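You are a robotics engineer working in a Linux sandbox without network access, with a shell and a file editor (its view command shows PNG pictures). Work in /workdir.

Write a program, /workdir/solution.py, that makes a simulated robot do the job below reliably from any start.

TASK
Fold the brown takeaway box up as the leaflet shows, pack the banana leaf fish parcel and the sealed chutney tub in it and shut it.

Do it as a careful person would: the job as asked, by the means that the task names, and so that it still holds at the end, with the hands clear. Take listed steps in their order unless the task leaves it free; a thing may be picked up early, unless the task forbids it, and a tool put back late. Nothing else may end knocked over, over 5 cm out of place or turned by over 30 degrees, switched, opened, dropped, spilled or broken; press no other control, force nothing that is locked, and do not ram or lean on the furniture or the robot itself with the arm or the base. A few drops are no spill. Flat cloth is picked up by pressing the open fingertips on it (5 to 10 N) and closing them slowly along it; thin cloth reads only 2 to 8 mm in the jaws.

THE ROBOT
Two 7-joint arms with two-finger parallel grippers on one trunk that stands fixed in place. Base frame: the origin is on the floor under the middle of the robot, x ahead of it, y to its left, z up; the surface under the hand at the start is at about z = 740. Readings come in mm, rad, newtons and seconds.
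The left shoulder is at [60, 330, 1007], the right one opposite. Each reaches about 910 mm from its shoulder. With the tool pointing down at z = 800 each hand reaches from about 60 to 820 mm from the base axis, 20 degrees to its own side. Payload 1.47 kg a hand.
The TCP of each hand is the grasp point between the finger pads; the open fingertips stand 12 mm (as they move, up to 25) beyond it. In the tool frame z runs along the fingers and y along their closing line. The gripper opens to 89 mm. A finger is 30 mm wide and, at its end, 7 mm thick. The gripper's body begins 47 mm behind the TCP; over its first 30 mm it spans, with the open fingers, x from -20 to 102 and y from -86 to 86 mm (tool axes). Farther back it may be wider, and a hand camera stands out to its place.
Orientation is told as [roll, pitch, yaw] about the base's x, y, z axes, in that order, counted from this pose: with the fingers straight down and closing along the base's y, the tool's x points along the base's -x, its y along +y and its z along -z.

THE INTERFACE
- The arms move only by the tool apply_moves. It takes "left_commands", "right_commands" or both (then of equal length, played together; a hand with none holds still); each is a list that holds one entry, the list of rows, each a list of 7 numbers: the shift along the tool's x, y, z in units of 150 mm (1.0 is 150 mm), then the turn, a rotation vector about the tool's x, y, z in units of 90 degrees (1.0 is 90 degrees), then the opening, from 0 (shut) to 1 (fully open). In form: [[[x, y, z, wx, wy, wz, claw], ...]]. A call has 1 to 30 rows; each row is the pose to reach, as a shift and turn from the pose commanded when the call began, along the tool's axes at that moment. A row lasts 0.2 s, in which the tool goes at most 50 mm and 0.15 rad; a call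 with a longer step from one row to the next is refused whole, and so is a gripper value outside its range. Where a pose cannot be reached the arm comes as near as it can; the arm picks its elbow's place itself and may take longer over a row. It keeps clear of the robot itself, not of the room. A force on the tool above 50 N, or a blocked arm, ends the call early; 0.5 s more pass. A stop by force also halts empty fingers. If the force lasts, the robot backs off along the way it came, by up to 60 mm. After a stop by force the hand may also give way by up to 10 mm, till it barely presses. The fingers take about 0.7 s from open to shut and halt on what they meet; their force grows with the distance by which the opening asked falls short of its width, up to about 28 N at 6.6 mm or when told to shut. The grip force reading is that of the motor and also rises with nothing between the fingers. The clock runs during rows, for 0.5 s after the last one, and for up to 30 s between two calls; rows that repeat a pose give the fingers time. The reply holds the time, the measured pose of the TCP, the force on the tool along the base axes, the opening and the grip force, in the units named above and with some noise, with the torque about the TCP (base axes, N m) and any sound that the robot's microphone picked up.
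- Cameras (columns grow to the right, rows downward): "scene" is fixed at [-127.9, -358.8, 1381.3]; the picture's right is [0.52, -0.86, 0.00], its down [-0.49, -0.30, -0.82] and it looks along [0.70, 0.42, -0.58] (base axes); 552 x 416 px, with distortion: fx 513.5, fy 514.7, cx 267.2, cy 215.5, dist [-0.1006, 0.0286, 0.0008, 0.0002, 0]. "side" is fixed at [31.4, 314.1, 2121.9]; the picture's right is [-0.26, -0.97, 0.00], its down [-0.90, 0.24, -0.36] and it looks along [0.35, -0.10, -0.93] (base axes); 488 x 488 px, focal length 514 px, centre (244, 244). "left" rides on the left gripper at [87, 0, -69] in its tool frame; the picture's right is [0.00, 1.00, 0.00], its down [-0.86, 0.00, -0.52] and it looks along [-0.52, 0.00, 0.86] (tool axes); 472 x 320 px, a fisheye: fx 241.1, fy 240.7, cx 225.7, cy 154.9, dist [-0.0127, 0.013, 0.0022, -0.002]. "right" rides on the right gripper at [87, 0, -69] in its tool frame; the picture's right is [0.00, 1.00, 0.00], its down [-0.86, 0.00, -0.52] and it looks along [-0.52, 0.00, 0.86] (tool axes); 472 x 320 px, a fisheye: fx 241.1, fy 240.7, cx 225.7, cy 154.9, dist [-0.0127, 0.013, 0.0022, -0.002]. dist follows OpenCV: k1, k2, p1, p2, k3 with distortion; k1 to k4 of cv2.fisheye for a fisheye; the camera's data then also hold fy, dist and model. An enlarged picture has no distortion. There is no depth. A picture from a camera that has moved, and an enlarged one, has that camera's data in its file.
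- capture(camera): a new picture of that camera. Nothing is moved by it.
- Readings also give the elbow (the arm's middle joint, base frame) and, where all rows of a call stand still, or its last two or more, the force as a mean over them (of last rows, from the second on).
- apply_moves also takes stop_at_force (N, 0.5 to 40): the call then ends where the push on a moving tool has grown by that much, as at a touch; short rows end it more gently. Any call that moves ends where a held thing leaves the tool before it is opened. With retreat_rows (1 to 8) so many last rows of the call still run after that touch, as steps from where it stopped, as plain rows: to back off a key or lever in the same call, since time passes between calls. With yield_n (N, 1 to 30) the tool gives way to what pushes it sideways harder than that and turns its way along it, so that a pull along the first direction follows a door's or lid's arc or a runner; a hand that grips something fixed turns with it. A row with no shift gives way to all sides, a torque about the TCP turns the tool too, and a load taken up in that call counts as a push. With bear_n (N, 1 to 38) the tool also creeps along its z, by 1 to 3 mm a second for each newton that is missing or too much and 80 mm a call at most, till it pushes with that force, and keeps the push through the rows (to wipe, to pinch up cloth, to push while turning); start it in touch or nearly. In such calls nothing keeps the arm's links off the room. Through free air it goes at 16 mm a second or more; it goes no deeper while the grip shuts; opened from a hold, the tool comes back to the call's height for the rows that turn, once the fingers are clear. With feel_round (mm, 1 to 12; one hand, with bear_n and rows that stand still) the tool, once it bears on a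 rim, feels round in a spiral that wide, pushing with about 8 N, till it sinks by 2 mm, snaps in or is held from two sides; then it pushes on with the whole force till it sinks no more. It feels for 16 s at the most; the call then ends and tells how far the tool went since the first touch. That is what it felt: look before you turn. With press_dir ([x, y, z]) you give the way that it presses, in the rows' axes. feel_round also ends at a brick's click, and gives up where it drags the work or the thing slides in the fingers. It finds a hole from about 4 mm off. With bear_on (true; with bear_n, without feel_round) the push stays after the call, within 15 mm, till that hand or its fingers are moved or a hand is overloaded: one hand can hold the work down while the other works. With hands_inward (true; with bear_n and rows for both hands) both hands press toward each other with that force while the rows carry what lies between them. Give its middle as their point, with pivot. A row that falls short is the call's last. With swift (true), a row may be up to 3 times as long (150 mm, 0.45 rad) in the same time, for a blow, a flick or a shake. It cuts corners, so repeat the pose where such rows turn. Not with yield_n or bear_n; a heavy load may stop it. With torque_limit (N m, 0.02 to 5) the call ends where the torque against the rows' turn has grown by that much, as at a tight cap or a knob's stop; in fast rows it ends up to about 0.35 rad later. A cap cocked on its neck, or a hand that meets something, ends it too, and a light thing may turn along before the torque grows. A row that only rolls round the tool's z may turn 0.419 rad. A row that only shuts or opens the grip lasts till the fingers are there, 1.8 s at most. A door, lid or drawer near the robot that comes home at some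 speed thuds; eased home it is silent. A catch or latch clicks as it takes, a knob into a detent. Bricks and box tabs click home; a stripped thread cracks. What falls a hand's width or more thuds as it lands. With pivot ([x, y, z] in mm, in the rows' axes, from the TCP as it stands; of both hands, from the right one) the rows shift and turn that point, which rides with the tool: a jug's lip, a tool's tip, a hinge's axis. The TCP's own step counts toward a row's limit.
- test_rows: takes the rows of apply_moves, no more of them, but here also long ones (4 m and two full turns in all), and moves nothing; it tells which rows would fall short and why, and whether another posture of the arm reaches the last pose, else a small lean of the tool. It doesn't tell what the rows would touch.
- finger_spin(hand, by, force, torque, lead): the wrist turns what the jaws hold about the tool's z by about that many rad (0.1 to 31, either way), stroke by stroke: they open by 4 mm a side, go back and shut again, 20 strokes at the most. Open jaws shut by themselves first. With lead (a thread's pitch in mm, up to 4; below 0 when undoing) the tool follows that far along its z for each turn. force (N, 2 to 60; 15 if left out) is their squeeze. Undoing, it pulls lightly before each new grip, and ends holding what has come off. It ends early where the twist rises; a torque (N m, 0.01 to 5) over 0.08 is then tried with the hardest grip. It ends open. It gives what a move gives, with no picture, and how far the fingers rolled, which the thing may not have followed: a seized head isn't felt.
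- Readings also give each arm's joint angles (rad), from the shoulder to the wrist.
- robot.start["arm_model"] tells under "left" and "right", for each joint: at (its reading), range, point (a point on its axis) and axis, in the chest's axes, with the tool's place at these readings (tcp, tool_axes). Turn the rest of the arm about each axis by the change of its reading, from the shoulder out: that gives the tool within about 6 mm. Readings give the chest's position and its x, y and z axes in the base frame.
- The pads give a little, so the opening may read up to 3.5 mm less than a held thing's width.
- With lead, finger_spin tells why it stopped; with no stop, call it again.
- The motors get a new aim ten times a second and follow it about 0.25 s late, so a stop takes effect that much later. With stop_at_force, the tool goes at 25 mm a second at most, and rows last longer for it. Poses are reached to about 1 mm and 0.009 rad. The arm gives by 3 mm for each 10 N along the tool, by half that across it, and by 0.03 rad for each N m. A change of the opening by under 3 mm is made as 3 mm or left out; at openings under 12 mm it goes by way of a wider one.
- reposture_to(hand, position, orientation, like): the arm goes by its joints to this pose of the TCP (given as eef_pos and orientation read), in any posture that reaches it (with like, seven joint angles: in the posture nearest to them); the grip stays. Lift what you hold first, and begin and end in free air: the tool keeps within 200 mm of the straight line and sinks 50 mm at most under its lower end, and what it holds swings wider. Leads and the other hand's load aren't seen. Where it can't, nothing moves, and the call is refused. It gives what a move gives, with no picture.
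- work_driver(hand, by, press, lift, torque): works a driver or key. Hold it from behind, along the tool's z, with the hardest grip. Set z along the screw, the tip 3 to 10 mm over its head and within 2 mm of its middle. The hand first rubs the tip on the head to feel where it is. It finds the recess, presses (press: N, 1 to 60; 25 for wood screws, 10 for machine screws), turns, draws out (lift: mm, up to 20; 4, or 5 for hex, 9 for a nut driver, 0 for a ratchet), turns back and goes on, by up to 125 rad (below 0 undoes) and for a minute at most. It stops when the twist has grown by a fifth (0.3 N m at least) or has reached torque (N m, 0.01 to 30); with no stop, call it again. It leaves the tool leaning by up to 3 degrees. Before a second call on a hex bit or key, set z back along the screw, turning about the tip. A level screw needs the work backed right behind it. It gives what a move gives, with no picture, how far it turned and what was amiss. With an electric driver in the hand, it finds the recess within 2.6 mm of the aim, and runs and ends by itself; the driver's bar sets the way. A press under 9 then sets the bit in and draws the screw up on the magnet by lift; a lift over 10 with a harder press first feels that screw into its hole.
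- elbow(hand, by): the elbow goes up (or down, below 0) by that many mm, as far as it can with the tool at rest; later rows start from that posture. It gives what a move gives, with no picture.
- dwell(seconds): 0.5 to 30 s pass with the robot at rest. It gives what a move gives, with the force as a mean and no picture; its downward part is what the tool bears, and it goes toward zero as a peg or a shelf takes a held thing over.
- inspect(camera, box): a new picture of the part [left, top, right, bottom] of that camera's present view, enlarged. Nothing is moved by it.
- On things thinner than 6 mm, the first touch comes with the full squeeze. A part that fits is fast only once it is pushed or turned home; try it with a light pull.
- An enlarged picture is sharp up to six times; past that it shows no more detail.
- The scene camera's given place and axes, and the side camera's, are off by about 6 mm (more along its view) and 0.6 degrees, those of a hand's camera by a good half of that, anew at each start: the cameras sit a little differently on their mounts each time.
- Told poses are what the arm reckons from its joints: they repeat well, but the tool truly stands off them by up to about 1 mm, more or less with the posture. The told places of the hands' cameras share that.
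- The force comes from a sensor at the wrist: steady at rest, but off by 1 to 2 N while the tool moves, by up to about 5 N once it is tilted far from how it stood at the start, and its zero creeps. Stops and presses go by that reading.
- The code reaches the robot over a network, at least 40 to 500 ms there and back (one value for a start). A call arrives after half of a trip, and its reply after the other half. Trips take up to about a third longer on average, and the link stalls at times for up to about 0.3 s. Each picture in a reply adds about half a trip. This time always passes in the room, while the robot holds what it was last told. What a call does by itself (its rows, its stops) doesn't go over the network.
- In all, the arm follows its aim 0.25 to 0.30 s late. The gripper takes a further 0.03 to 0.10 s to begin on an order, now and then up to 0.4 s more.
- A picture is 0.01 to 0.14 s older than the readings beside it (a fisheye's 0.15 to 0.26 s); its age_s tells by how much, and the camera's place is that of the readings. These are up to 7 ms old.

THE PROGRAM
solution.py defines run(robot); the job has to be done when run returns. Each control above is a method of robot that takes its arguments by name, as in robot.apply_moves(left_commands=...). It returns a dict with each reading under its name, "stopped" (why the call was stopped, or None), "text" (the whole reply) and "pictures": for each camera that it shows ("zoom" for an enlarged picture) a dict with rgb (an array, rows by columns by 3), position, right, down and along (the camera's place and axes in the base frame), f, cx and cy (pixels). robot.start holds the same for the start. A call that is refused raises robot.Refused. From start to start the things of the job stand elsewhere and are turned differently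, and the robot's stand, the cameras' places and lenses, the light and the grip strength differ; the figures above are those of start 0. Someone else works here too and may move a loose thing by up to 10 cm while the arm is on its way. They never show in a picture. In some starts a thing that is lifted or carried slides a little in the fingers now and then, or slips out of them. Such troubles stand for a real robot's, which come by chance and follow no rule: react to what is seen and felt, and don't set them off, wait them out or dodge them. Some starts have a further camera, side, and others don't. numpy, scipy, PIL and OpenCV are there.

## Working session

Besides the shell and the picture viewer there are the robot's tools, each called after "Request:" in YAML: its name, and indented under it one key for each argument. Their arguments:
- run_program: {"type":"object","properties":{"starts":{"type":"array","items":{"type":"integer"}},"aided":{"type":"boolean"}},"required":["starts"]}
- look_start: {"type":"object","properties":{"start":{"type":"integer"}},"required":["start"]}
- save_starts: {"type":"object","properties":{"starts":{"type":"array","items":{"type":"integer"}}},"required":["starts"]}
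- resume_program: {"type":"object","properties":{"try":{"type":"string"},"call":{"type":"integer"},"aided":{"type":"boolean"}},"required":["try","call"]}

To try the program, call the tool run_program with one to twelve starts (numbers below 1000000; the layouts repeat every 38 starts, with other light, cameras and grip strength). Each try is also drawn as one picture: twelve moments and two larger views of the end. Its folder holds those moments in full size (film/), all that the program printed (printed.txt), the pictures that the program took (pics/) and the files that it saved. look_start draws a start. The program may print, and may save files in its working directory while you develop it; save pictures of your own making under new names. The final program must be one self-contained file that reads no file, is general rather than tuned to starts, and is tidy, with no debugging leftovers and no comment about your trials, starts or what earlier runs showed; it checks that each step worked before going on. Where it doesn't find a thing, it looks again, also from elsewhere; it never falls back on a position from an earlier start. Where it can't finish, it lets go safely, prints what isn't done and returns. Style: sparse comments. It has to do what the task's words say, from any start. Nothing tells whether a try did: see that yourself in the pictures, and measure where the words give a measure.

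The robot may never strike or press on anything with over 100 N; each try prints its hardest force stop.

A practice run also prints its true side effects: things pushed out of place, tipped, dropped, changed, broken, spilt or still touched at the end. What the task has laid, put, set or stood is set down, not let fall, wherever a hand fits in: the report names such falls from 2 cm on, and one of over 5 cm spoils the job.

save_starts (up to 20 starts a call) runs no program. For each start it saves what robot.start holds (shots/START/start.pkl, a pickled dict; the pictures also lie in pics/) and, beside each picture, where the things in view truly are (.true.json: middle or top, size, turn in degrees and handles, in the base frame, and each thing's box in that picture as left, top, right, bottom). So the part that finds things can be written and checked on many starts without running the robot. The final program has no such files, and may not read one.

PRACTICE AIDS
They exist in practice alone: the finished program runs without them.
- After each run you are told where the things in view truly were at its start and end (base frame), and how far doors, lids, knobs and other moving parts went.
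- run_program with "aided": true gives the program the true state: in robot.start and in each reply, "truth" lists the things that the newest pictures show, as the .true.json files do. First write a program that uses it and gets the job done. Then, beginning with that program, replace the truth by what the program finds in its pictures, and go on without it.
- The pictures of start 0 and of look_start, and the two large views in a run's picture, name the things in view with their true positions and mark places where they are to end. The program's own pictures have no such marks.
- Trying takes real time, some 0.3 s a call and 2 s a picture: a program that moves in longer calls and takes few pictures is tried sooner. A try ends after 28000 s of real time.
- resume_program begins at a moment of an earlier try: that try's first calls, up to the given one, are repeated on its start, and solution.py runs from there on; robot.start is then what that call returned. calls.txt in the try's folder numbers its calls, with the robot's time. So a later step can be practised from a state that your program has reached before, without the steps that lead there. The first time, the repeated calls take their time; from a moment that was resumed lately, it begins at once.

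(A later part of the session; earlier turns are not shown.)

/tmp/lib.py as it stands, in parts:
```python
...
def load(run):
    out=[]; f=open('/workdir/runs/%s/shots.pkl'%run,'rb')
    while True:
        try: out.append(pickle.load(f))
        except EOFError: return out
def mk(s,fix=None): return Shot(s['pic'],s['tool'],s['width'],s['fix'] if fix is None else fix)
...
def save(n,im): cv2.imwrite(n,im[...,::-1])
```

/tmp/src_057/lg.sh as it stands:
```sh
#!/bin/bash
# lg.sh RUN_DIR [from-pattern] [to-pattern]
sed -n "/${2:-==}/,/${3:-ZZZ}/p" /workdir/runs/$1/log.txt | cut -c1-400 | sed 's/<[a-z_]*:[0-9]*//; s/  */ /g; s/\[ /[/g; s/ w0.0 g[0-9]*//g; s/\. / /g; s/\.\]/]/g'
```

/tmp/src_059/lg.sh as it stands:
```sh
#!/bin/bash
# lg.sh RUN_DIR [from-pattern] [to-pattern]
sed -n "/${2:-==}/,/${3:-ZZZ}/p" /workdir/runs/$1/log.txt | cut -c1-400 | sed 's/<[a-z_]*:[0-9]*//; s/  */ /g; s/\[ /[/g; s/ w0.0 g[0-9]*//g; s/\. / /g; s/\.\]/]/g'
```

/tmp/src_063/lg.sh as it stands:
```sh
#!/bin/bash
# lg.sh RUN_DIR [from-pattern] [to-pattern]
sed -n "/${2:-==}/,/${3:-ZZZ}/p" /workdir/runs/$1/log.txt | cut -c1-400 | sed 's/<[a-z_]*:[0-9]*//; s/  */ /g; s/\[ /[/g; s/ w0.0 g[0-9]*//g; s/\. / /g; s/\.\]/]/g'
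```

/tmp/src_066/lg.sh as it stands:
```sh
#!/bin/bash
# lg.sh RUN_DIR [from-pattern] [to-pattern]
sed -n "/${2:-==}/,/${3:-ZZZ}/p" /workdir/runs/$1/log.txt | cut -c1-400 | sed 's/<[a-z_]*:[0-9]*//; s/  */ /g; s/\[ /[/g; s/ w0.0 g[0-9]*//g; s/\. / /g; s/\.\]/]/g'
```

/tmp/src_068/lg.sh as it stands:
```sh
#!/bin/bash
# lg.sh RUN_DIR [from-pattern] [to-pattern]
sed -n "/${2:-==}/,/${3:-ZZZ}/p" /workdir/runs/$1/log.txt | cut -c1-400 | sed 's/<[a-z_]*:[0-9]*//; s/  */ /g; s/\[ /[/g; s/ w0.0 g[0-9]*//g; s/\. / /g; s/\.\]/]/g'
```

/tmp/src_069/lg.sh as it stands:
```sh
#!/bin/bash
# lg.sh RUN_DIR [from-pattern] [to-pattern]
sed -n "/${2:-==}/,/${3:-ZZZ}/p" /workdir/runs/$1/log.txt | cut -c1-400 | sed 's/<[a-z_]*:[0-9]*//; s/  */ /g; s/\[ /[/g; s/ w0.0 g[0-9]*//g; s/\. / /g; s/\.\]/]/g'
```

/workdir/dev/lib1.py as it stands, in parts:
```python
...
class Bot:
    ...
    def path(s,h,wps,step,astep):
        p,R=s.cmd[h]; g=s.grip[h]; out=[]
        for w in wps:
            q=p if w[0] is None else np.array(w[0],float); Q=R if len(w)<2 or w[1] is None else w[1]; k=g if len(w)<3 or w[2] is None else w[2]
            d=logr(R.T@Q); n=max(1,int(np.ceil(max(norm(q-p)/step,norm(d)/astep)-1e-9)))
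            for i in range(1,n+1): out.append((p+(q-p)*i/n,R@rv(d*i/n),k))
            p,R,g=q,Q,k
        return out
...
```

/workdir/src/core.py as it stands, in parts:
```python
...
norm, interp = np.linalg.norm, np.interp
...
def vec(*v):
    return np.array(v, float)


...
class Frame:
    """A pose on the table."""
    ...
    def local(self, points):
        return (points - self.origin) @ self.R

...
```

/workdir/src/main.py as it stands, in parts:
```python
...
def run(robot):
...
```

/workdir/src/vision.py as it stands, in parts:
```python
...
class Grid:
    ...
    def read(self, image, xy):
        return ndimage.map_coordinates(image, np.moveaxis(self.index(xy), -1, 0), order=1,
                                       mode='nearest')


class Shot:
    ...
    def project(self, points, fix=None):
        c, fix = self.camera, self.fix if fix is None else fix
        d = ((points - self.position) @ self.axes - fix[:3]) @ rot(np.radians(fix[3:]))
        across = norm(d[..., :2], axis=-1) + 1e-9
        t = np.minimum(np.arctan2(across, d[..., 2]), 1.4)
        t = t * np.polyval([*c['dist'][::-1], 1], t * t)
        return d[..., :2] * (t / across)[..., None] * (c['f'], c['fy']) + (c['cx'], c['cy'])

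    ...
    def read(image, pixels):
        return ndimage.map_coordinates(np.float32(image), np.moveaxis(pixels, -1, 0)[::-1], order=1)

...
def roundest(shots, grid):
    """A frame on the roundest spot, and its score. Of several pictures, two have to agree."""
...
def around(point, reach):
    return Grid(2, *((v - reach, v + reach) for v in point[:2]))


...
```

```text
truly, at the start (base frame, mm): brown takeaway box middle [445.0, 88.0, 741.0], turned -76.0 degrees; banana leaf fish parcel middle [596.0, -158.0, 758.0], turned -8.0 degrees; brown takeaway box inside top [447.0, 88.0, 743.0], turned -76.0 degrees; sealed chutney tub middle [582.0, -253.0, 760.0], turned -8.0 degrees; brown takeaway box left side middle [415.0, 208.0, 741.0], turned to 0.0 degrees (shut 90.0, open 0.0); brown takeaway box left back ear middle [524.0, 234.0, 741.0], turned to 0.0 degrees (shut 90.0, open 0.0); brown takeaway box left front ear middle [306.0, 181.0, 741.0], turned to -0.0 degrees (shut 90.0, open 0.0); brown takeaway box back wall middle [553.0, 114.0, 741.0], turned to -0.0 degrees (shut 90.0, open 0.0); brown takeaway box front wall middle [336.0, 61.0, 741.0], turned to -0.0 degrees (shut 90.0, open 0.0); brown takeaway box wall top middle [309.0, 54.0, 741.0], turned to -0.0 degrees (shut 90.0, open 0.0); brown takeaway box right front ear middle [365.0, -60.0, 741.0], turned to -0.0 degrees (shut 90.0, open 0.0); brown takeaway box right side middle [474.0, -33.0, 741.0], turned to 0.0 degrees (shut 90.0, open 0.0); brown takeaway box inner wall middle [282.0, 48.0, 741.0], turned to -0.0 degrees (shut 90.0, open 0.0); small steel tray middle [591.0, -194.0, 746.0], turned -8.0 degrees; brown takeaway box left lid wing middle [633.0, 251.0, 741.0], turned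 to 0.0 degrees (shut 90.0, open 0.0); brown takeaway box lid middle [657.0, 139.0, 741.0], turned to 0.0 degrees (shut 90.0, open 0.0)
truly, at the end (base frame, mm): brown takeaway box middle [403.0, 59.0, 741.0], turned -82.0 degrees; banana leaf fish parcel middle [404.0, 96.0, 757.0], turned 98.0 degrees; brown takeaway box inside top [405.0, 60.0, 743.0], turned -82.0 degrees; sealed chutney tub middle [415.0, 15.0, 759.0], turned -8.0 degrees; brown takeaway box left side middle [389.0, 158.0, 767.0], turned to 89.2 degrees (shut 90.0, open 0.0); brown takeaway box left lid wing middle [394.0, 153.0, 772.0], turned to 91.1 degrees (shut 90.0, open 0.0); brown takeaway box left front ear middle [311.0, 117.0, 767.0], turned to 89.6 degrees (shut 90.0, open 0.0); brown takeaway box left back ear middle [476.0, 142.0, 767.0], turned to 89.4 degrees (shut 90.0, open 0.0); brown takeaway box wall top middle [320.0, 48.0, 792.0], turned to 85.1 degrees (shut 90.0, open 0.0)
truly, parts that move: brown takeaway box left side turns from 90 (shut) to 0 (open) degrees: 0 at the start, 0 to 146.8 on the way, 89.2 at the end; brown takeaway box left back ear turns from 90 (shut) to 0 (open) degrees: 0 at the start, -27.9 to 143.3 on the way, 89.4 at the end; brown takeaway box left front ear turns from 90 (shut) to 0 (open) degrees: -0 at the start, -27.9 to 145.2 on the way, 89.6 at the end; brown takeaway box back wall turns from 90 (shut) to 0 (open) degrees: -0 at the start, -1.5 to 90.5 on the way, 87.8 at the end; brown takeaway box front wall turns from 90 (shut) to 0 (open) degrees: -0 at the start, -0 to 90.7 on the way, 89.4 at the end; brown takeaway box wall top turns from 90 (shut) to 0 (open) degrees: -0 at the start, -0 to 98.4 on the way, 85.1 at the end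; brown takeaway box right front ear turns from 90 (shut) to 0 (open) degrees: -0 at the start, -27.4 to 145.9 on the way, 89.6 at the end; brown takeaway box right side turns from 90 (shut) to 0 (open) degrees: 0 at the start, 0 to 146 on the way, 89.2 at the end
tub: it is not in its place

start 3035: the program ran to its end; ended at 887 s after 330 calls; force stops 0; side effects: none; picture: runs/072_start3035/film.png
truly, at the start (base frame, mm): brown takeaway box middle [509.0, 191.0, 741.0], turned -67.0 degrees; banana leaf fish parcel middle [468.0, -90.0, 758.0], turned 42.0 degrees; brown takeaway box inside top [510.0, 192.0, 743.0], turned -67.0 degrees; sealed chutney tub middle [532.0, -161.0, 760.0], turned 42.0 degrees; brown takeaway box front wall middle [406.0, 147.0, 741.0], turned to -0.0 degrees (shut 90.0, open 0.0); small steel tray middle [492.0, -117.0, 746.0], turned 42.0 degrees; brown takeaway box left side middle [460.0, 305.0, 741.0], turned to 0.0 degrees (shut 90.0, open 0.0); brown takeaway box wall top middle [380.0, 135.0, 741.0], turned to -0.0 degrees (shut 90.0, open 0.0); brown takeaway box left front ear middle [356.0, 260.0, 741.0], turned to -0.0 degrees (shut 90.0, open 0.0); brown takeaway box inner wall middle [355.0, 124.0, 741.0], turned to -0.0 degrees (shut 90.0, open 0.0); brown takeaway box back wall middle [611.0, 236.0, 741.0], turned to -0.0 degrees (shut 90.0, open 0.0); brown takeaway box right side middle [558.0, 77.0, 741.0], turned to 0.0 degrees (shut 90.0, open 0.0); brown takeaway box right front ear middle [455.0, 33.0, 741.0], turned to -0.0 degrees (shut 90.0, open 0.0); brown takeaway box left back ear middle [562.0, 349.0, 741.0], turned to 0.0 degrees (shut 90.0, open 0.0); brown takeaway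 box right back ear middle [660.0, 122.0, 741.0], turned to 0.0 degrees (shut 90.0, open 0.0); brown takeaway box lid middle [709.0, 278.0, 741.0], turned to 0.0 degrees (shut 90.0, open 0.0)
truly, at the end (base frame, mm): brown takeaway box middle [391.0, 102.0, 741.0], turned -78.0 degrees; banana leaf fish parcel middle [387.0, 135.0, 757.0], turned 102.0 degrees; brown takeaway box inside top [392.0, 102.0, 743.0], turned -78.0 degrees; brown takeaway box left lid wing middle [375.0, 194.0, 772.0], turned to 92.2 degrees (shut 90.0, open 0.0); brown takeaway box left side middle [370.0, 199.0, 767.0], turned to 89.2 degrees (shut 90.0, open 0.0); brown takeaway box left front ear middle [294.0, 153.0, 767.0], turned to 89.6 degrees (shut 90.0, open 0.0); brown takeaway box left back ear middle [457.0, 189.0, 767.0], turned to 89.4 degrees (shut 90.0, open 0.0); brown takeaway box wall top middle [309.0, 84.0, 792.0], turned to 87.0 degrees (shut 90.0, open 0.0); brown takeaway box lid middle [398.0, 103.0, 792.0], turned to 92.3 degrees (shut 90.0, open 0.0); brown takeaway box lid flap middle [317.0, 86.0, 771.0], turned to 87.3 degrees (shut 90.0, open 0.0); brown takeaway box inner wall middle [313.0, 85.0, 767.0], turned to 92.2 degrees (shut 90.0, open 0.0); brown takeaway box front wall middle [306.0, 84.0, 767.0], turned to 89.4 degrees (shut 90.0, open 0.0)
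truly, parts that move: brown takeaway box front wall turns from 90 (shut) to 0 (open) degrees: -0 at the start, -0 to 90.7 on the way, 89.4 at the end; brown takeaway box left side turns from 90 (shut) to 0 (open) degrees: 0 at the start, 0 to 146.6 on the way, 89.2 at the end; brown takeaway box wall top turns from 90 (shut) to 0 (open) degrees: -0 at the start, -0 to 98.4 on the way, 87 at the end; brown takeaway box left front ear turns from 90 (shut) to 0 (open) degrees: -0 at the start, -27.9 to 144.1 on the way, 89.6 at the end; brown takeaway box inner wall turns from 90 (shut) to 0 (open) degrees: -0 at the start, -0 to 108.2 on the way, 92.2 at the end; brown takeaway box back wall turns from 90 (shut) to 0 (open) degrees: -0 at the start, -0.6 to 90.5 on the way, 87.5 at the end; brown takeaway box right side turns from 90 (shut) to 0 (open) degrees: 0 at the start, 0 to 145.1 on the way, 89.2 at the end; brown takeaway box right front ear turns from 90 (shut) to 0 (open) degrees: -0 at the start, -24.9 to 146.1 on the way, 89.6 at the end

start 3026: the program ran to its end; ended at 972 s after 332 calls; force stops 0; side effects: none; picture: runs/072_start3026/film.png
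truly, at the start (base frame, mm): brown takeaway box middle [460.0, 185.0, 741.0], turned -97.0 degrees; banana leaf fish parcel middle [430.0, -135.0, 758.0], turned 147.0 degrees; brown takeaway box inside top [462.0, 185.0, 743.0], turned -97.0 degrees; sealed chutney tub middle [482.0, -55.0, 760.0], turned 147.0 degrees; small steel tray middle [450.0, -105.0, 746.0], turned 147.0 degrees; brown takeaway box right side middle [445.0, 62.0, 741.0], turned to 0.0 degrees (shut 90.0, open 0.0); brown takeaway box right back ear middle [556.0, 49.0, 741.0], turned to 0.0 degrees (shut 90.0, open 0.0); brown takeaway box right front ear middle [334.0, 75.0, 741.0], turned to -0.0 degrees (shut 90.0, open 0.0); brown takeaway box left front ear middle [363.0, 321.0, 741.0], turned to -0.0 degrees (shut 90.0, open 0.0); brown takeaway box front wall middle [349.0, 198.0, 741.0], turned to -0.0 degrees (shut 90.0, open 0.0); brown takeaway box right lid wing middle [666.0, 46.0, 741.0], turned to 0.0 degrees (shut 90.0, open 0.0); brown takeaway box wall top middle [321.0, 201.0, 741.0], turned to -0.0 degrees (shut 90.0, open 0.0); brown takeaway box left side middle [474.0, 308.0, 741.0], turned to 0.0 degrees (shut 90.0, open 0.0); brown takeaway box inner wall middle [293.0, 205.0, 741.0], turned to -0.0 degrees (shut 90.0, open 0.0); brown takeaway box back wall middle [571.0, 172.0, 741.0], turned to -0.0 degrees (shut 90.0, open 0.0); brown takeaway box left back ear middle [585.0, 295.0, 741.0], turned to 0.0 degrees (shut 90.0, open 0.0)
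truly, at the end (base frame, mm): brown takeaway box middle [392.0, 129.0, 741.0], turned -74.0 degrees; banana leaf fish parcel middle [387.0, 167.0, 757.0], turned -74.0 degrees; brown takeaway box inside top [393.0, 129.0, 743.0], turned -74.0 degrees; sealed chutney tub middle [408.0, 88.0, 759.0], turned 148.0 degrees; brown takeaway box left lid wing middle [370.0, 220.0, 772.0], turned to 93.8 degrees (shut 90.0, open 0.0); brown takeaway box left side middle [365.0, 224.0, 767.0], turned to 89.3 degrees (shut 90.0, open 0.0); brown takeaway box left front ear middle [292.0, 174.0, 767.0], turned to 89.6 degrees (shut 90.0, open 0.0); brown takeaway box left back ear middle [453.0, 220.0, 767.0], turned to 89.4 degrees (shut 90.0, open 0.0); brown takeaway box lid middle [399.0, 131.0, 791.0], turned to 92.6 degrees (shut 90.0, open 0.0); brown takeaway box wall top middle [311.0, 106.0, 792.0], turned to 86.2 degrees (shut 90.0, open 0.0); brown takeaway box lid flap middle [319.0, 108.0, 771.0], turned to 87.1 degrees (shut 90.0, open 0.0); brown takeaway box inner wall middle [315.0, 107.0, 767.0], turned to 93.0 degrees (shut 90.0, open 0.0); brown takeaway box front wall middle [308.0, 105.0, 767.0], turned to 89.4 degrees (shut 90.0, open 0.0); brown takeaway box back wall middle [476.0, 153.0, 767.0], turned to 87.5 degrees (shut 90.0, open 0.0)
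truly, parts that move: brown takeaway box right side turns from 90 (shut) to 0 (open) degrees: 0 at the start, 0 to 145.8 on the way, 89.3 at the end; brown takeaway box right back ear turns from 90 (shut) to 0 (open) degrees: 0 at the start, -26.9 to 141.1 on the way, 89.5 at the end; brown takeaway box right front ear turns from 90 (shut) to 0 (open) degrees: -0 at the start, -27 to 142.7 on the way, 89.6 at the end; brown takeaway box left front ear turns from 90 (shut) to 0 (open) degrees: -0 at the start, -27.9 to 147.9 on the way, 89.6 at the end; brown takeaway box front wall turns from 90 (shut) to 0 (open) degrees: -0 at the start, -0 to 90.7 on the way, 89.4 at the end; brown takeaway box right lid wing turns from 90 (shut) to 0 (open) degrees: 0 at the start, 0 to 156.7 on the way, 92.8 at the end; brown takeaway box wall top turns from 90 (shut) to 0 (open) degrees: -0 at the start, -0 to 98.5 on the way, 86.2 at the end; brown takeaway box left side turns from 90 (shut) to 0 (open) degrees: 0 at the start, 0 to 146.7 on the way, 89.3 at the end
```

```bash
cd /workdir; src/lg.sh 072_start3009 '== back wall'; echo; src/lg.sh 072_start3002 '== tub' '== lid'
```

```text
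== back wall t=426.7
 carry [380 130 -78] ('left', 0, -83, -90) edge 246 outline 25 hand 44
 432 pinch:856 L[1.6 -82.8 75.5] F[0.3 0.2 0.1] w39.8 g0 R[540.2 -252.5 300 ] F[-0.2 0 0.3] el -1(0.2,2.2) 210(-0.5,1.8)
 433 pinch:857 L[0.7 -82.8 21.1] F[0.3 -0.1 0 ] w39.8 g0 
 435 pinch:858 L[0.7 -82.9 20.4] F[0.1 -0.2 0 ] w9.8 g28 
 441 arrange:879 L[12.5 -192.3 20.3] F[0.1 0.2 -0.1] w9.8 g28 
 444 unpinch:862 L[1.3 -83.3 81.3] F[0.2 -0 -0.2] w34.3 g0 
 448 look:810 el 0(0.2,2.5) 211(-0.5,1.8)
 fit #12 [381.2 130.4 -77.8] sup 85 moved [1.2 0.4 0.2] err [1.2 0.4 0.1] FW=89 IW=93 LBE=84 LFE=89 LS=89 RBE=84 RFE=89 RS=89 WT=85 
 461 posture right el 30(0.1,2.1) 190(-1.2,-1.6) -> el 30(0.1,2.1) 0(-0.0,-2.2)
 464 back_wall:1074 L[10.5 122.1 70.1] F[0.4 0 -0.2] R[14.2 -115.6 80.1] F[-0.7 -0 -0.2] el 32(0.1,2.0) -0(0.0,-2.3)
 466 hold:839 L[11.1 122.9 5.4] F[0.3 -0.3 -0.1] 
 468 hold:846 L[11.1 123 3.2] F[1.4 0.4 16.8] 
 469 hold:846 L[11.1 123.1 2.9] F[-0.8 -1.4 31.1] 
 471 back_wall:1076 L[11.1 123 2.8] F[-0.9 -1.2 31.2] R[14.1 -115.7 29.4] F[-0.5 0.2 -0.1] 
 473 back_wall:1077 L[11.1 123.1 2.9] F[-0.8 -1.2 30.9] R[14.5 -102.6 31.4] F[0.7 -7.6 3.1] 
 477 back_wall:1078 L[11.2 123.2 2.8] F[-0.8 -1 30.7] R[15 -34.2 143.3] F[-1.3 -4.9 5 ] 
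 480 back_wall:1079 L[11.2 123.2 2.8] F[-0.8 -1.3 31 ] R[15.7 90.7 177.6] F[-1.1 -0.1 7.8] 
 489 wait L[11.2 123.2 2.8] F[-0.7 -1 30.9] R[15.8 90.7 177.5] F[-1 0.1 7.8]
 493 back_wall:1082 L[11.2 123.3 2.8] F[-0.7 -0.8 30.3] R[14.8 -65.6 144 ] F[-0.2 0.4 0.2] 
 494 unhold:852 L[12 123.5 10.9] F[0.1 -0.2 -0.4] 
 506 look:810 el -11(0.1,2.3) -28(0.1,1.1)
 fit #13 [381.7 130.7 -78.1] sup 47 moved [0.5 0.2 -0.3] err [-16.3 -2.3 -0.2] BW=37 FW=89 IW=93 LBE=84 LS=89 RBE=84 RFE=89 RS=89 WT=85 
== flap t=506.0
 513 posture right el 16(0.2,0.4) 49(0.6,2.3) -> el 16(0.2,0.4) 27(0.4,2.2)
 514 fold_panel:931 L[-14.6 362.2 69.9] F[0.1 -0 -0.3] R[25.1 175 69.4] F[-0.6 -0.5 0.2] el 24(0.2,0.5) 32(0.3,2.2)
 516 hold:839 R[24.2 175.2 2.6] F[0.3 -1 3.6] 
 519 hold:846 R[24.1 175.1 2.3] F[-1.7 0.5 19.5] 
 520 hold:846 R[24.1 175.2 2.1] F[1.6 -7.5 36.1] 
 523 touch_down:830 L[-14.5 363 -0.1] F[-0.2 0.6 2.1] R[24.1 175.2 2.1] F[1.6 -7.2 36 ] 
 BIAS left 0.2
 526 bend:914 L[-14.8 355.3 0.5] F[0.1 19.4 5 ] R[24.1 175.2 2.1] F[1.8 -7.7 36.3] 
 532 bend:917 L[-14.4 363.2 9 ] F[0.4 -0.4 0.1] R[24.2 175.1 2.1] F[1.8 -7.5 35.9] 
 535 bend:922 L[-14 305.6 36.1] F[0.9 3.4 1.9] R[24.2 175.1 2.1] F[1.5 -7.6 36.2] 
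 539 wait L[-14 305.3 36.1] F[0.7 3 2 ] R[24.1 175.2 2.1] F[1.6 -7.5 36 ]
 541 bend:925 L[-14.1 344.6 16.7] F[0.1 -0.5 0.2] R[24.1 175.2 2.1] F[1.5 -7.6 36 ] 
 543 bend:926 L[-15.2 345.3 75.4] F[0.2 -0.1 0.2] R[24.1 175.2 2.1] F[1.5 -7.6 36.3] 
 545 unhold:852 R[24.6 174.5 9.5] F[-0.2 -0.2 0.2] 
 553 look:810 el -8(0.1,2.3) 52(-0.1,1.3)
 fit #14 [381.6 130.3 -77.9] sup 33 moved [-0.1 -0.4 0.2] err [-16.4 -2.7 0 ] BW=37 FW=89 IW=93 LBE=84 LF=59 LS=89 RBE=84 RFE=89 RS=89 WT=85 
== left wing t=552.6
 561 fold_panel:931 L[-157.7 231.8 70.2] F[0.1 0.1 0.1] R[54.8 232 70.3] F[-0.2 -0.1 0.2] el -6(-0.1,1.8) -0(0.1,2.1)
 563 hold:839 R[54.5 232.4 2.7] F[-0.3 -0.1 1.8] 
 566 hold:846 R[54.5 232.4 2.3] F[0.1 -1 22.2] 
 568 hold:846 R[54.6 232.6 2.1] F[6.3 -1 35 ] 
 570 touch_down:830 L[-157.4 231.1 0 ] F[0.1 -0.5 1.8] R[54.5 232.6 2.1] F[6.3 -0.8 35.1] 
 BIAS left 0.2
 573 bend:914 L[-151.4 231.2 0.5] F[-19 -0.1 4.6] R[54.5 232.6 2.1] F[6.5 -1 35.1] 
 578 bend:917 L[-159.1 232 10.4] F[0.1 0.1 0.5] R[54.6 232.6 2.1] F[6.7 -1.1 35.7] 
 582 bend:922 L[-77.1 231.6 18.5] F[-2.3 1.4 2.5] R[54.5 232.6 2.1] F[6.2 -0.7 35 ] 
 591 wait L[-76.3 230.5 17.4] F[-1.2 1.5 2.6] R[54.4 232.6 2.1] F[6 -0.9 34.9]
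 593 bend:925 L[-116.5 231.8 36.2] F[0.3 -0.2 0.2] R[54.4 232.6 2.1] F[6.2 -0.8 35 ] 
 595 bend:926 L[-116.6 231.1 95.2] F[0.2 -0 0 ] R[54.4 232.6 2.1] F[5.9 -0.7 35 ] 
 597 unhold:852 R[54.3 232.1 9.5] F[-0.2 -0.5 -0.2] 
 !! ['right hand out of reach, approached as far as the arm can: row 5 (row 5: the arm is stretched; short by 17.0 mm and 0.0 rad)'] [0.159, 0.166, -0.096, 1.588, 0.016, 1.391, 1.845] [0.667, 1.272, 0.089, 0.393, -0.086, 1.475, 2.058]
 FAILED an arm is stuck
 602 back_off:1269 L[-115.8 232 360.5] F[0.2 0.1 0.1] 
 !! ['right hand out of reach, approached as far as the arm can: row 5 (row 5: the arm is stretched; short by 8.0 mm and 0.0 rad)'] [0.154, 0.206, -0.098, 1.332, 0.019, 1.609, 1.843] [0.672, 1.201, 0.04, 0.466, -0.035, 1.466, 2.047]
 604 back_off:1269 R[56 229.6 98.5] F[-0.1 -0.2 0.6] 
 612 look:810 el -15(0.0,2.3) 117(-0.3,1.5)
 fit #15 [381.3 130.5 -78 ] sup 30 moved [-0.3 0.3 -0.1] err [-15.7 -2.5 -0.1] BW=37 FW=89 IW=93 LBE=84 LF=59 LLW=92 RBE=84 RFE=89 RS=89 WT=85 
 !! ['right hand out of reach, approached as far as the arm can: row 20 (row 20: the arm is stretched; short by 7.0 mm and 0.0 rad)'] [0.133, 0.124, -0.152, 1.644, 0.017, 1.374, 1.759] [0.674, 1.239, 0.045, 0.375, -0.047, 1.525, 2.051]
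 FAILED an arm is stuck
 620 back_off:1269 L[-158.6 231.9 360.2] F[0.1 0.1 -0.2] 
 !! ['right hand out of reach, approached as far as the arm can: row 4 (row 4: the arm is stretched; short by 7.0 mm and 0.0 rad)'] [0.127, 0.157, -0.152, 1.398, 0.023, 1.585, 1.758] [0.674, 1.218, 0.044, 0.396, -0.045, 1.524, 2.051]
 622 back_off:1269 R[58.5 227.4 110.6] F[-0.7 0 0 ] 
 630 look:810 el -12(0.0,2.3) 115(-0.3,1.5)
 fit #16 [381.5 130.3 -78 ] sup 30 moved [0.2 -0.2 0 ] err [-15.5 -2.7 -0.1] BW=37 FW=89 IW=93 LBE=84 LF=59 LLW=92 RBE=84 RFE=89 RS=89 WT=85 
 !! ['right hand out of reach, approached as far as the arm can: row 20 (row 20: the arm is stretched; short by 10.0 mm and 0.0 rad)'] [0.105, 0.124, -0.122, 1.642, 0.019, 1.377, 1.761] [0.677, 1.21, -0.009, 0.426, 0.014, 1.506, 2.035]
 FAILED an arm is stuck

== tub t=786.6
 find tub #24 1 None err None [582.0, -253.0, 760.0]
 find parcel #24 1 [402 96.2 98.1] err (array([1 , 0.2]), 0) [401.0, 96.0, 757.0]
 798 hover:1196 L[-354.1 -73.8 299.6] F[0.4 -0.3 0.6] R[254.7 -48.6 298.3] F[0.3 0.9 1 ] w88.8 g0 el 154(-0.4,1.7) 61(-0.4,-2.6)
 808 hover:1196 L[-354.1 -73.8 299.5] F[0.4 -0.2 0.8] R[438.4 20.1 297.8] F[-0 0.4 0.8] w88.8 g0 el 154(-0.4,1.7) 4(-0.1,1.5)
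 813 hover:1196 L[-354.2 -73.5 299.8] F[0.2 -0.1 0.6] R[304 162.1 267.7] F[0.5 0.7 0.9] w88.8 g0 el 155(-0.4,1.7) 5(0.1,0.2)
 find tub #27 3 [581 -254 0] err (array([-1., -1]), 8) [582.0, -253.0, 760.0]
 818 hover:1200 L[-354.3 -73.6 299.8] F[0.2 -0.1 0.6] R[333.9 136 80.1] F[0.3 0.8 0.5] w80.1 g0 el 155(-0.4,1.7) -9(-0.1,1.5)
 close tub #28 [581 -252 0] err [-1 1] [582.0, -253.0, 760.0]
 821 pick:1208 R[332.9 136.1 67.5] F[0.5 0.7 0.6] w80.1 g0 
 825 pick:1209 R[332.7 135.8 21.5] F[0.3 0.3 1 ] w80.1 g0 
 828 pick:1210 R[332.7 135.9 14.5] F[0.5 0.4 0.9] w50.4 g18 
 830 pick:1212 R[333 136 56.2] F[0.3 0.6 -0.4] w50.4 g19 
 834 pack:1253 R[175 -10.4 56.7] F[0.2 0.8 -0.2] w50.4 g19 
 836 pack:1253 R[175.1 -10.6 86.5] F[0.3 0.5 -0.3] w50.4 g19 
 838 pack:1253 R[45 4.4 87.9] F[0.4 0.5 0.5] w50.4 g18 
 842 set_down:1223 R[44.7 4.5 29.4] F[0.4 0.2 0.1] w50.4 g18 
 846 set_down:1223 R[44.2 4.7 13.4] F[-0.1 0.6 0.8] w50.4 g18 
 848 set_down:1226 R[45.1 4.5 96.9] F[0.5 0.2 0.6] w66.4 g0 
 856 look:810 el -14(-0.0,2.4) 138(-0.4,1.6)
 fit #29 [400.5 58.9 -82.3] sup 36 moved [0 0.2 -0 ] err [0.5 -0.1 -0.3] BW=34 IW=94 L=-1 LBE=84 LF=60 LLW=91 LS=89 RBE=84 RFE=89 RLW=92 RS=89 WT=85 
 find tub #29 1 None err None [411.0, 15.0, 759.0]
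 FAILED it is not in its place
 858 back_off:1269 L[38 74.6 278.3] F[0.1 -0 0.4] w88.8 g0 
 860 back_off:1269 R[458.2 -184.9 370.3] F[0.5 0.2 0.3] 
 864 look:810 el -13(-0.0,2.4) 139(-0.4,1.6)
 fit #30 [400.3 59 -82.3] sup 38 moved [-0.1 0.1 0 ] err [0.3 0 -0.3] BW=34 IW=94 L=-1 LBE=84 LF=60 LLW=91 LS=89 RBE=84 RFE=89 RLW=92 RS=89 WT=85 
 find tub #30 1 [412.3 13 0 ] err (array([1.3, -2 ]), 8) [411.0, 15.0, 759.0]
== lid t=864.2
```

View /workdir/runs/072_start3009/film.png

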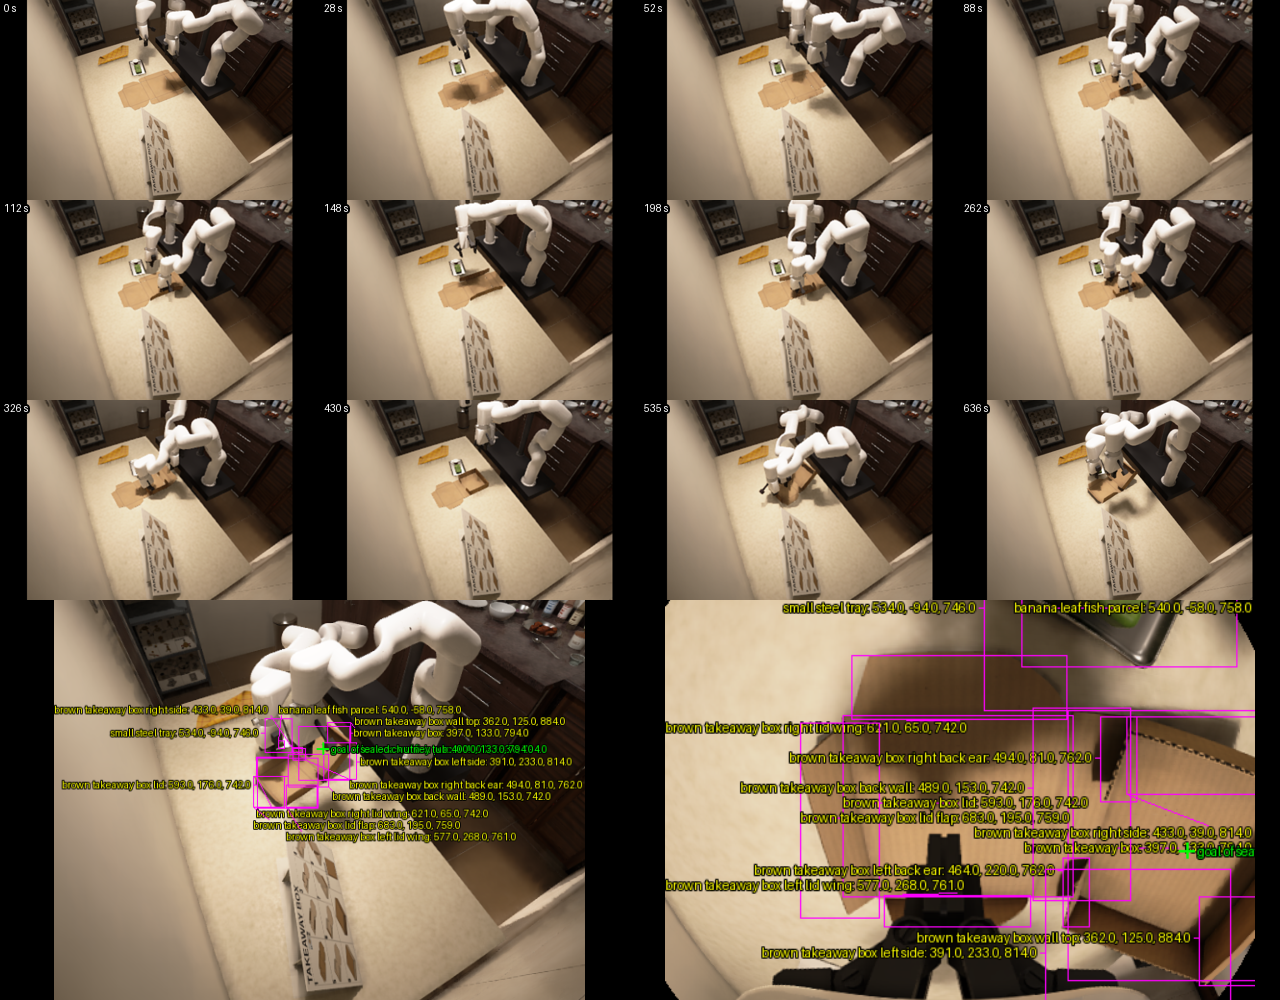

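```bash
cd /workdir; grep -n "'lid':" -A3 /tmp/src_069/plan.py; cat > /tmp/v6.py <<'E'
exec(open('/tmp/lib.py').read())
import glob
from multiprocessing import Pool
def one(run):
    out=[]
    try: S=load(run)
    except Exception: return out
    for i,s in enumerate(S):
        if s['hand']!='left' or not ({'base down','back wall'}&s['done']) or 'lid' in s['done']: continue
        if run[:3]>='070' and 'base down' not in s['done']: continue
        t=s['T'].get('sealed chutney tub'); box=Frame(*s['box'])
        inside=t and (np.abs(box.local(vec(*t['centre']))[:2])<90).all()
        f,sc=roundest([mk(s)],around(box.origin,130))
        ins=(np.abs(box.local(f.origin)[:2]) < (76, 56)).all()
        out.append((run,i,bool(inside),round(float(sc),2),bool(ins),t and round(float(norm(f.origin[:2]-t['centre'][:2])))))
    return out
runs=[r.split('/')[-1] for r in sorted(glob.glob('/workdir/runs/0[567]*_*')) if os.path.exists(r+'/shots.pkl') and r.split('/')[-1][:3]>='057']
with Pool(4) as p: R=sum(p.map(one,runs),[])
print('in',sorted((r[3],r[5],r[0][4:],r[1]) for r in R if r[2])[:14],len([r for r in R if r[2]]))
print('out',sorted(((r[3],r[4],r[0][4:],r[1]) for r in R if not r[2] and r[4]),reverse=True)[:10],len([r for r in R if not r[2]]))
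S=load('072_start3002'); save('/tmp/a.png',np.hstack([cv2.resize(S[i]['pic']['rgb'],None,fx=1.6,fy=1.6) for i in (29,30)]))
E
python3 /tmp/v6.py
```

```text
13:    'lid': (20, [('left', -158, 232, -90, 0), ('right', 158, 232, 90, 0),
14-                 ('left', -15, 364, 180, 0), ('left', -94, 195, 0), ('left', -94, -80, 0),
15-                 ('right', 55, -83, 90)],
16-            [((-15, 300), (25, 175), 68)]),
in [(0.22, 167, 'start0', 42), (0.24, 138, 'start0', 43), (0.25, 175, 'start3002', 29), (0.37, 152, 'start44', 29), (0.4, 125, 'start44', 31), (0.4, 145, 'start39', 33), (0.45, 183, 'start44', 30), (0.49, 125, 'start40', 29), (0.95, 1, 'start2012', 30), (0.95, 1, 'start57', 27), (0.96, 0, 'start58', 29), (0.96, 1, 'start80', 28), (0.96, 2, 'start1998', 29), (0.96, 2, 'start3027', 29)] 70
out [(0.63, True, 'start15', 37), (0.62, True, 'start82', 23), (0.62, True, 'start65', 23), (0.62, True, 'start41', 24), (0.62, True, 'start1026', 23), (0.61, True, 'start61', 23), (0.61, True, 'start3027', 24), (0.61, True, 'start3012', 24), (0.61, True, 'start1032', 23), (0.61, True, 'start1031', 23)] 198
```

View /tmp/a.png

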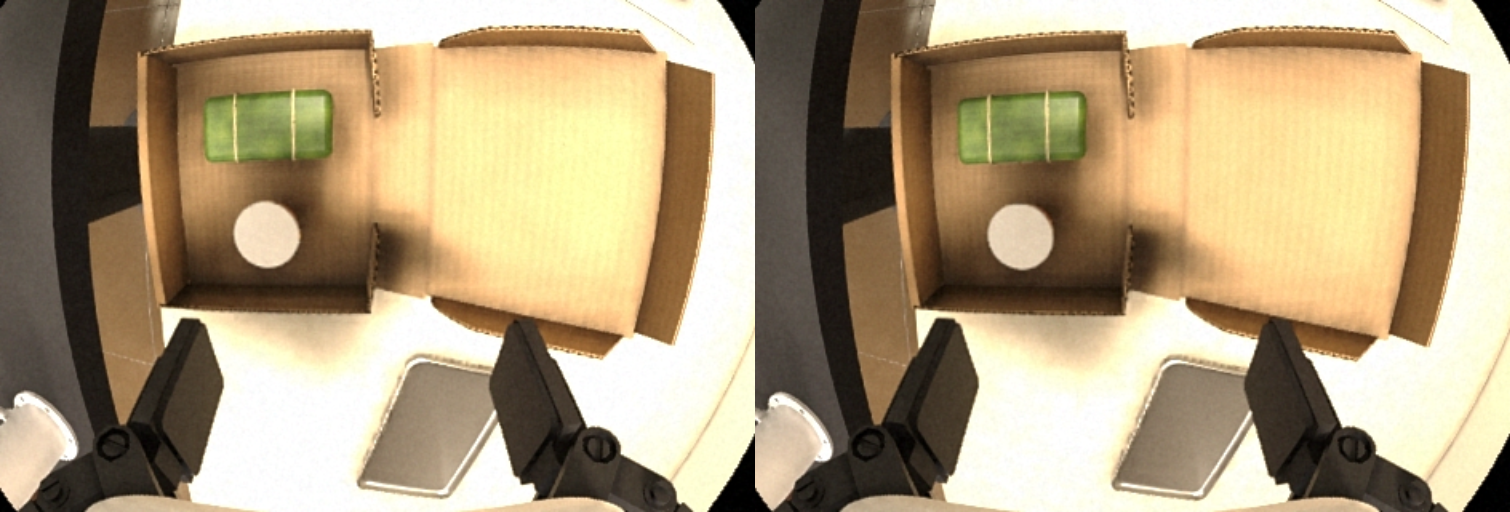

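```bash
cd /workdir; cat > /tmp/v6.py <<'E'
exec(open('/tmp/lib.py').read())
import glob
from multiprocessing import Pool
def one(run):
    out=[]
    try: S=load(run)
    except Exception: return out
    for i,s in enumerate(S):
        if s['hand']!='left' or not ({'base down','back wall'}&s['done']) or 'lid' in s['done']: continue
        if run[:3]>='070' and 'base down' not in s['done']: continue
        t=s['T'].get('sealed chutney tub'); box=Frame(*s['box'])
        inside=t and (np.abs(box.local(vec(*t['centre']))[:2])<90).all()
        sh=mk(s); f,sc=roundest([sh],around(box.origin,130))
        ins=(np.abs(box.local(f.origin)[:2]) < (76, 56)).all()
        c=vec(*t['centre'][:2],773) if inside else f.origin+(0,0,33)
        px=sh.project(c+vec(*[(a,b,0) for a in (-10,0,10) for b in (-10,0,10)]))
        col=[round(float(np.median(sh.read(k,px))),2) for k in (sh.light,sh.warmth,sh.green)]
        out.append(dict(run=run,i=i,inside=bool(inside),sc=round(float(sc),2),ins=bool(ins),col=col,at=box.local(f.origin)[:2].round().tolist(),where=s['where'],t=t and t['centre']))
    return out
runs=[r.split('/')[-1] for r in sorted(glob.glob('/workdir/runs/0[567]*_*')) if os.path.exists(r+'/shots.pkl') and r.split('/')[-1][:3]>='057']
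with Pool(4) as p: R=sum(p.map(one,runs),[])
pickle.dump(R,open('/tmp/R.pkl','wb'))
A=sorted((r for r in R if r['inside']),key=lambda r:r['sc'])
for r in A[:10]: print(r)
print(np.percentile([r['col'] for r in A[8:]],[0,5,50,95,100],axis=0).round(2).tolist())
B=sorted((r for r in R if not r['inside'] and r['ins']),key=lambda r:-r['sc'])
for r in B[:6]: print(r)
print(np.percentile([r['col'] for r in B],[0,5,50,95,100],axis=0).round(2).tolist())
save('/tmp/a.png',np.vstack([np.hstack([load(r['run'])[r['i']]['pic']['rgb'] for r in row]) for row in (A[:8:3],A[3:8:2],B[:3])]))
E
python3 /tmp/v6.py
```

```text
{'run': '057_start0', 'i': 42, 'inside': True, 'sc': 0.22, 'ins': False, 'col': [-1.46, 0.65, -0.29], 'at': [-83.0, 125.0], 'where': 'look:773<attempt:1192', 't': [422.0, 21.0, 759.0]}
{'run': '057_start0', 'i': 43, 'inside': True, 'sc': 0.24, 'ins': False, 'col': [-1.45, 0.66, -0.28], 'at': [-43.0, 115.0], 'where': 'look:773<attempt:1192', 't': [422.0, 21.0, 759.0]}
{'run': '072_start3002', 'i': 29, 'inside': True, 'sc': 0.25, 'ins': False, 'col': [-0.13, 0.24, -0.1], 'at': [-123.0, -44.0], 'where': 'look:811<pack:1256', 't': [411.0, 15.0, 759.0]}
{'run': '058_start44', 'i': 29, 'inside': True, 'sc': 0.37, 'ins': False, 'col': [-0.94, 0.55, -0.2], 'at': [56.0, 96.0], 'where': 'look:773<attempt:1196', 't': [294.0, -15.0, 759.0]}
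{'run': '058_start39', 'i': 33, 'inside': True, 'sc': 0.4, 'ins': False, 'col': [-0.48, 0.42, -0.19], 'at': [30.0, 86.0], 'where': 'look:773<attempt:1196', 't': [297.0, 8.0, 759.0]}
{'run': '058_start44', 'i': 31, 'inside': True, 'sc': 0.4, 'ins': True, 'col': [-0.64, 0.44, -0.19], 'at': [-11.0, 34.0], 'where': 'look:773<attempt:1196', 't': [292.0, -14.0, 759.0]}
{'run': '058_start44', 'i': 30, 'inside': True, 'sc': 0.45, 'ins': False, 'col': [-0.42, 0.41, -0.19], 'at': [-56.0, 96.0], 'where': 'look:773<attempt:1196', 't': [294.0, -15.0, 759.0]}
{'run': '058_start40', 'i': 29, 'inside': True, 'sc': 0.49, 'ins': False, 'col': [-1.15, 0.6, -0.23], 'at': [110.0, 49.0], 'where': 'look:773<attempt:1196', 't': [349.0, 8.0, 759.0]}
{'run': '063_start57', 'i': 27, 'inside': True, 'sc': 0.95, 'ins': True, 'col': [0.03, -0.09, 0.02], 'at': [47.0, 3.0], 'where': 'look:803<pack:1226', 't': [412.0, 14.0, 759.0]}
{'run': '072_start2012', 'i': 30, 'inside': True, 'sc': 0.95, 'ins': True, 'col': [-0.46, -0.02, -0.02], 'at': [47.0, 4.0], 'where': 'look:811<pack:1256', 't': [413.0, 14.0, 759.0]}
[[-0.85, -0.13, -0.1], [-0.63, -0.11, -0.03], [-0.35, -0.05, 0.0], [0.04, 0.03, 0.02], [0.25, 0.19, 0.03]]
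{'run': '057_start15', 'i': 37, 'inside': False, 'sc': 0.63, 'ins': True, 'col': [-0.73, 0.11, 0.2], 'at': [-33.0, 7.0], 'where': 'look:773<pack:1173', 't': [535.0, -324.0, 760.0]}
{'run': '059_start41', 'i': 24, 'inside': False, 'sc': 0.62, 'ins': True, 'col': [-0.63, 0.07, 0.21], 'at': [-38.0, 5.0], 'where': 'look:785<pack:1197', 't': [587.0, -258.0, 760.0]}
{'run': '059_start82', 'i': 23, 'inside': False, 'sc': 0.62, 'ins': True, 'col': [-0.68, 0.07, 0.18], 'at': [-34.0, 3.0], 'where': 'look:785<pack:1197', 't': [396.0, -362.0, 760.0]}
{'run': '063_start65', 'i': 23, 'inside': False, 'sc': 0.62, 'ins': True, 'col': [-0.92, 0.11, 0.21], 'at': [-32.0, 0.0], 'where': 'look:803<pack:1226', 't': [594.0, -325.0, 760.0]}
{'run': '068_start1026', 'i': 23, 'inside': False, 'sc': 0.62, 'ins': True, 'col': [-0.9, 0.08, 0.23], 'at': [-36.0, 3.0], 'where': 'look:810<pack:1239', 't': [582.0, -253.0, 760.0]}
{'run': '063_start61', 'i': 23, 'inside': False, 'sc': 0.61, 'ins': True, 'col': [-0.58, 0.06, 0.17], 'at': [-35.0, 11.0], 'where': 'look:803<pack:1226', 't': [528.0, -370.0, 760.0]}
[[-1.11, 0.01, -0.04], [-1.01, 0.03, 0.01], [-0.8, 0.11, 0.18], [-0.35, 0.18, 0.21], [0.01, 0.2, 0.23]]
```

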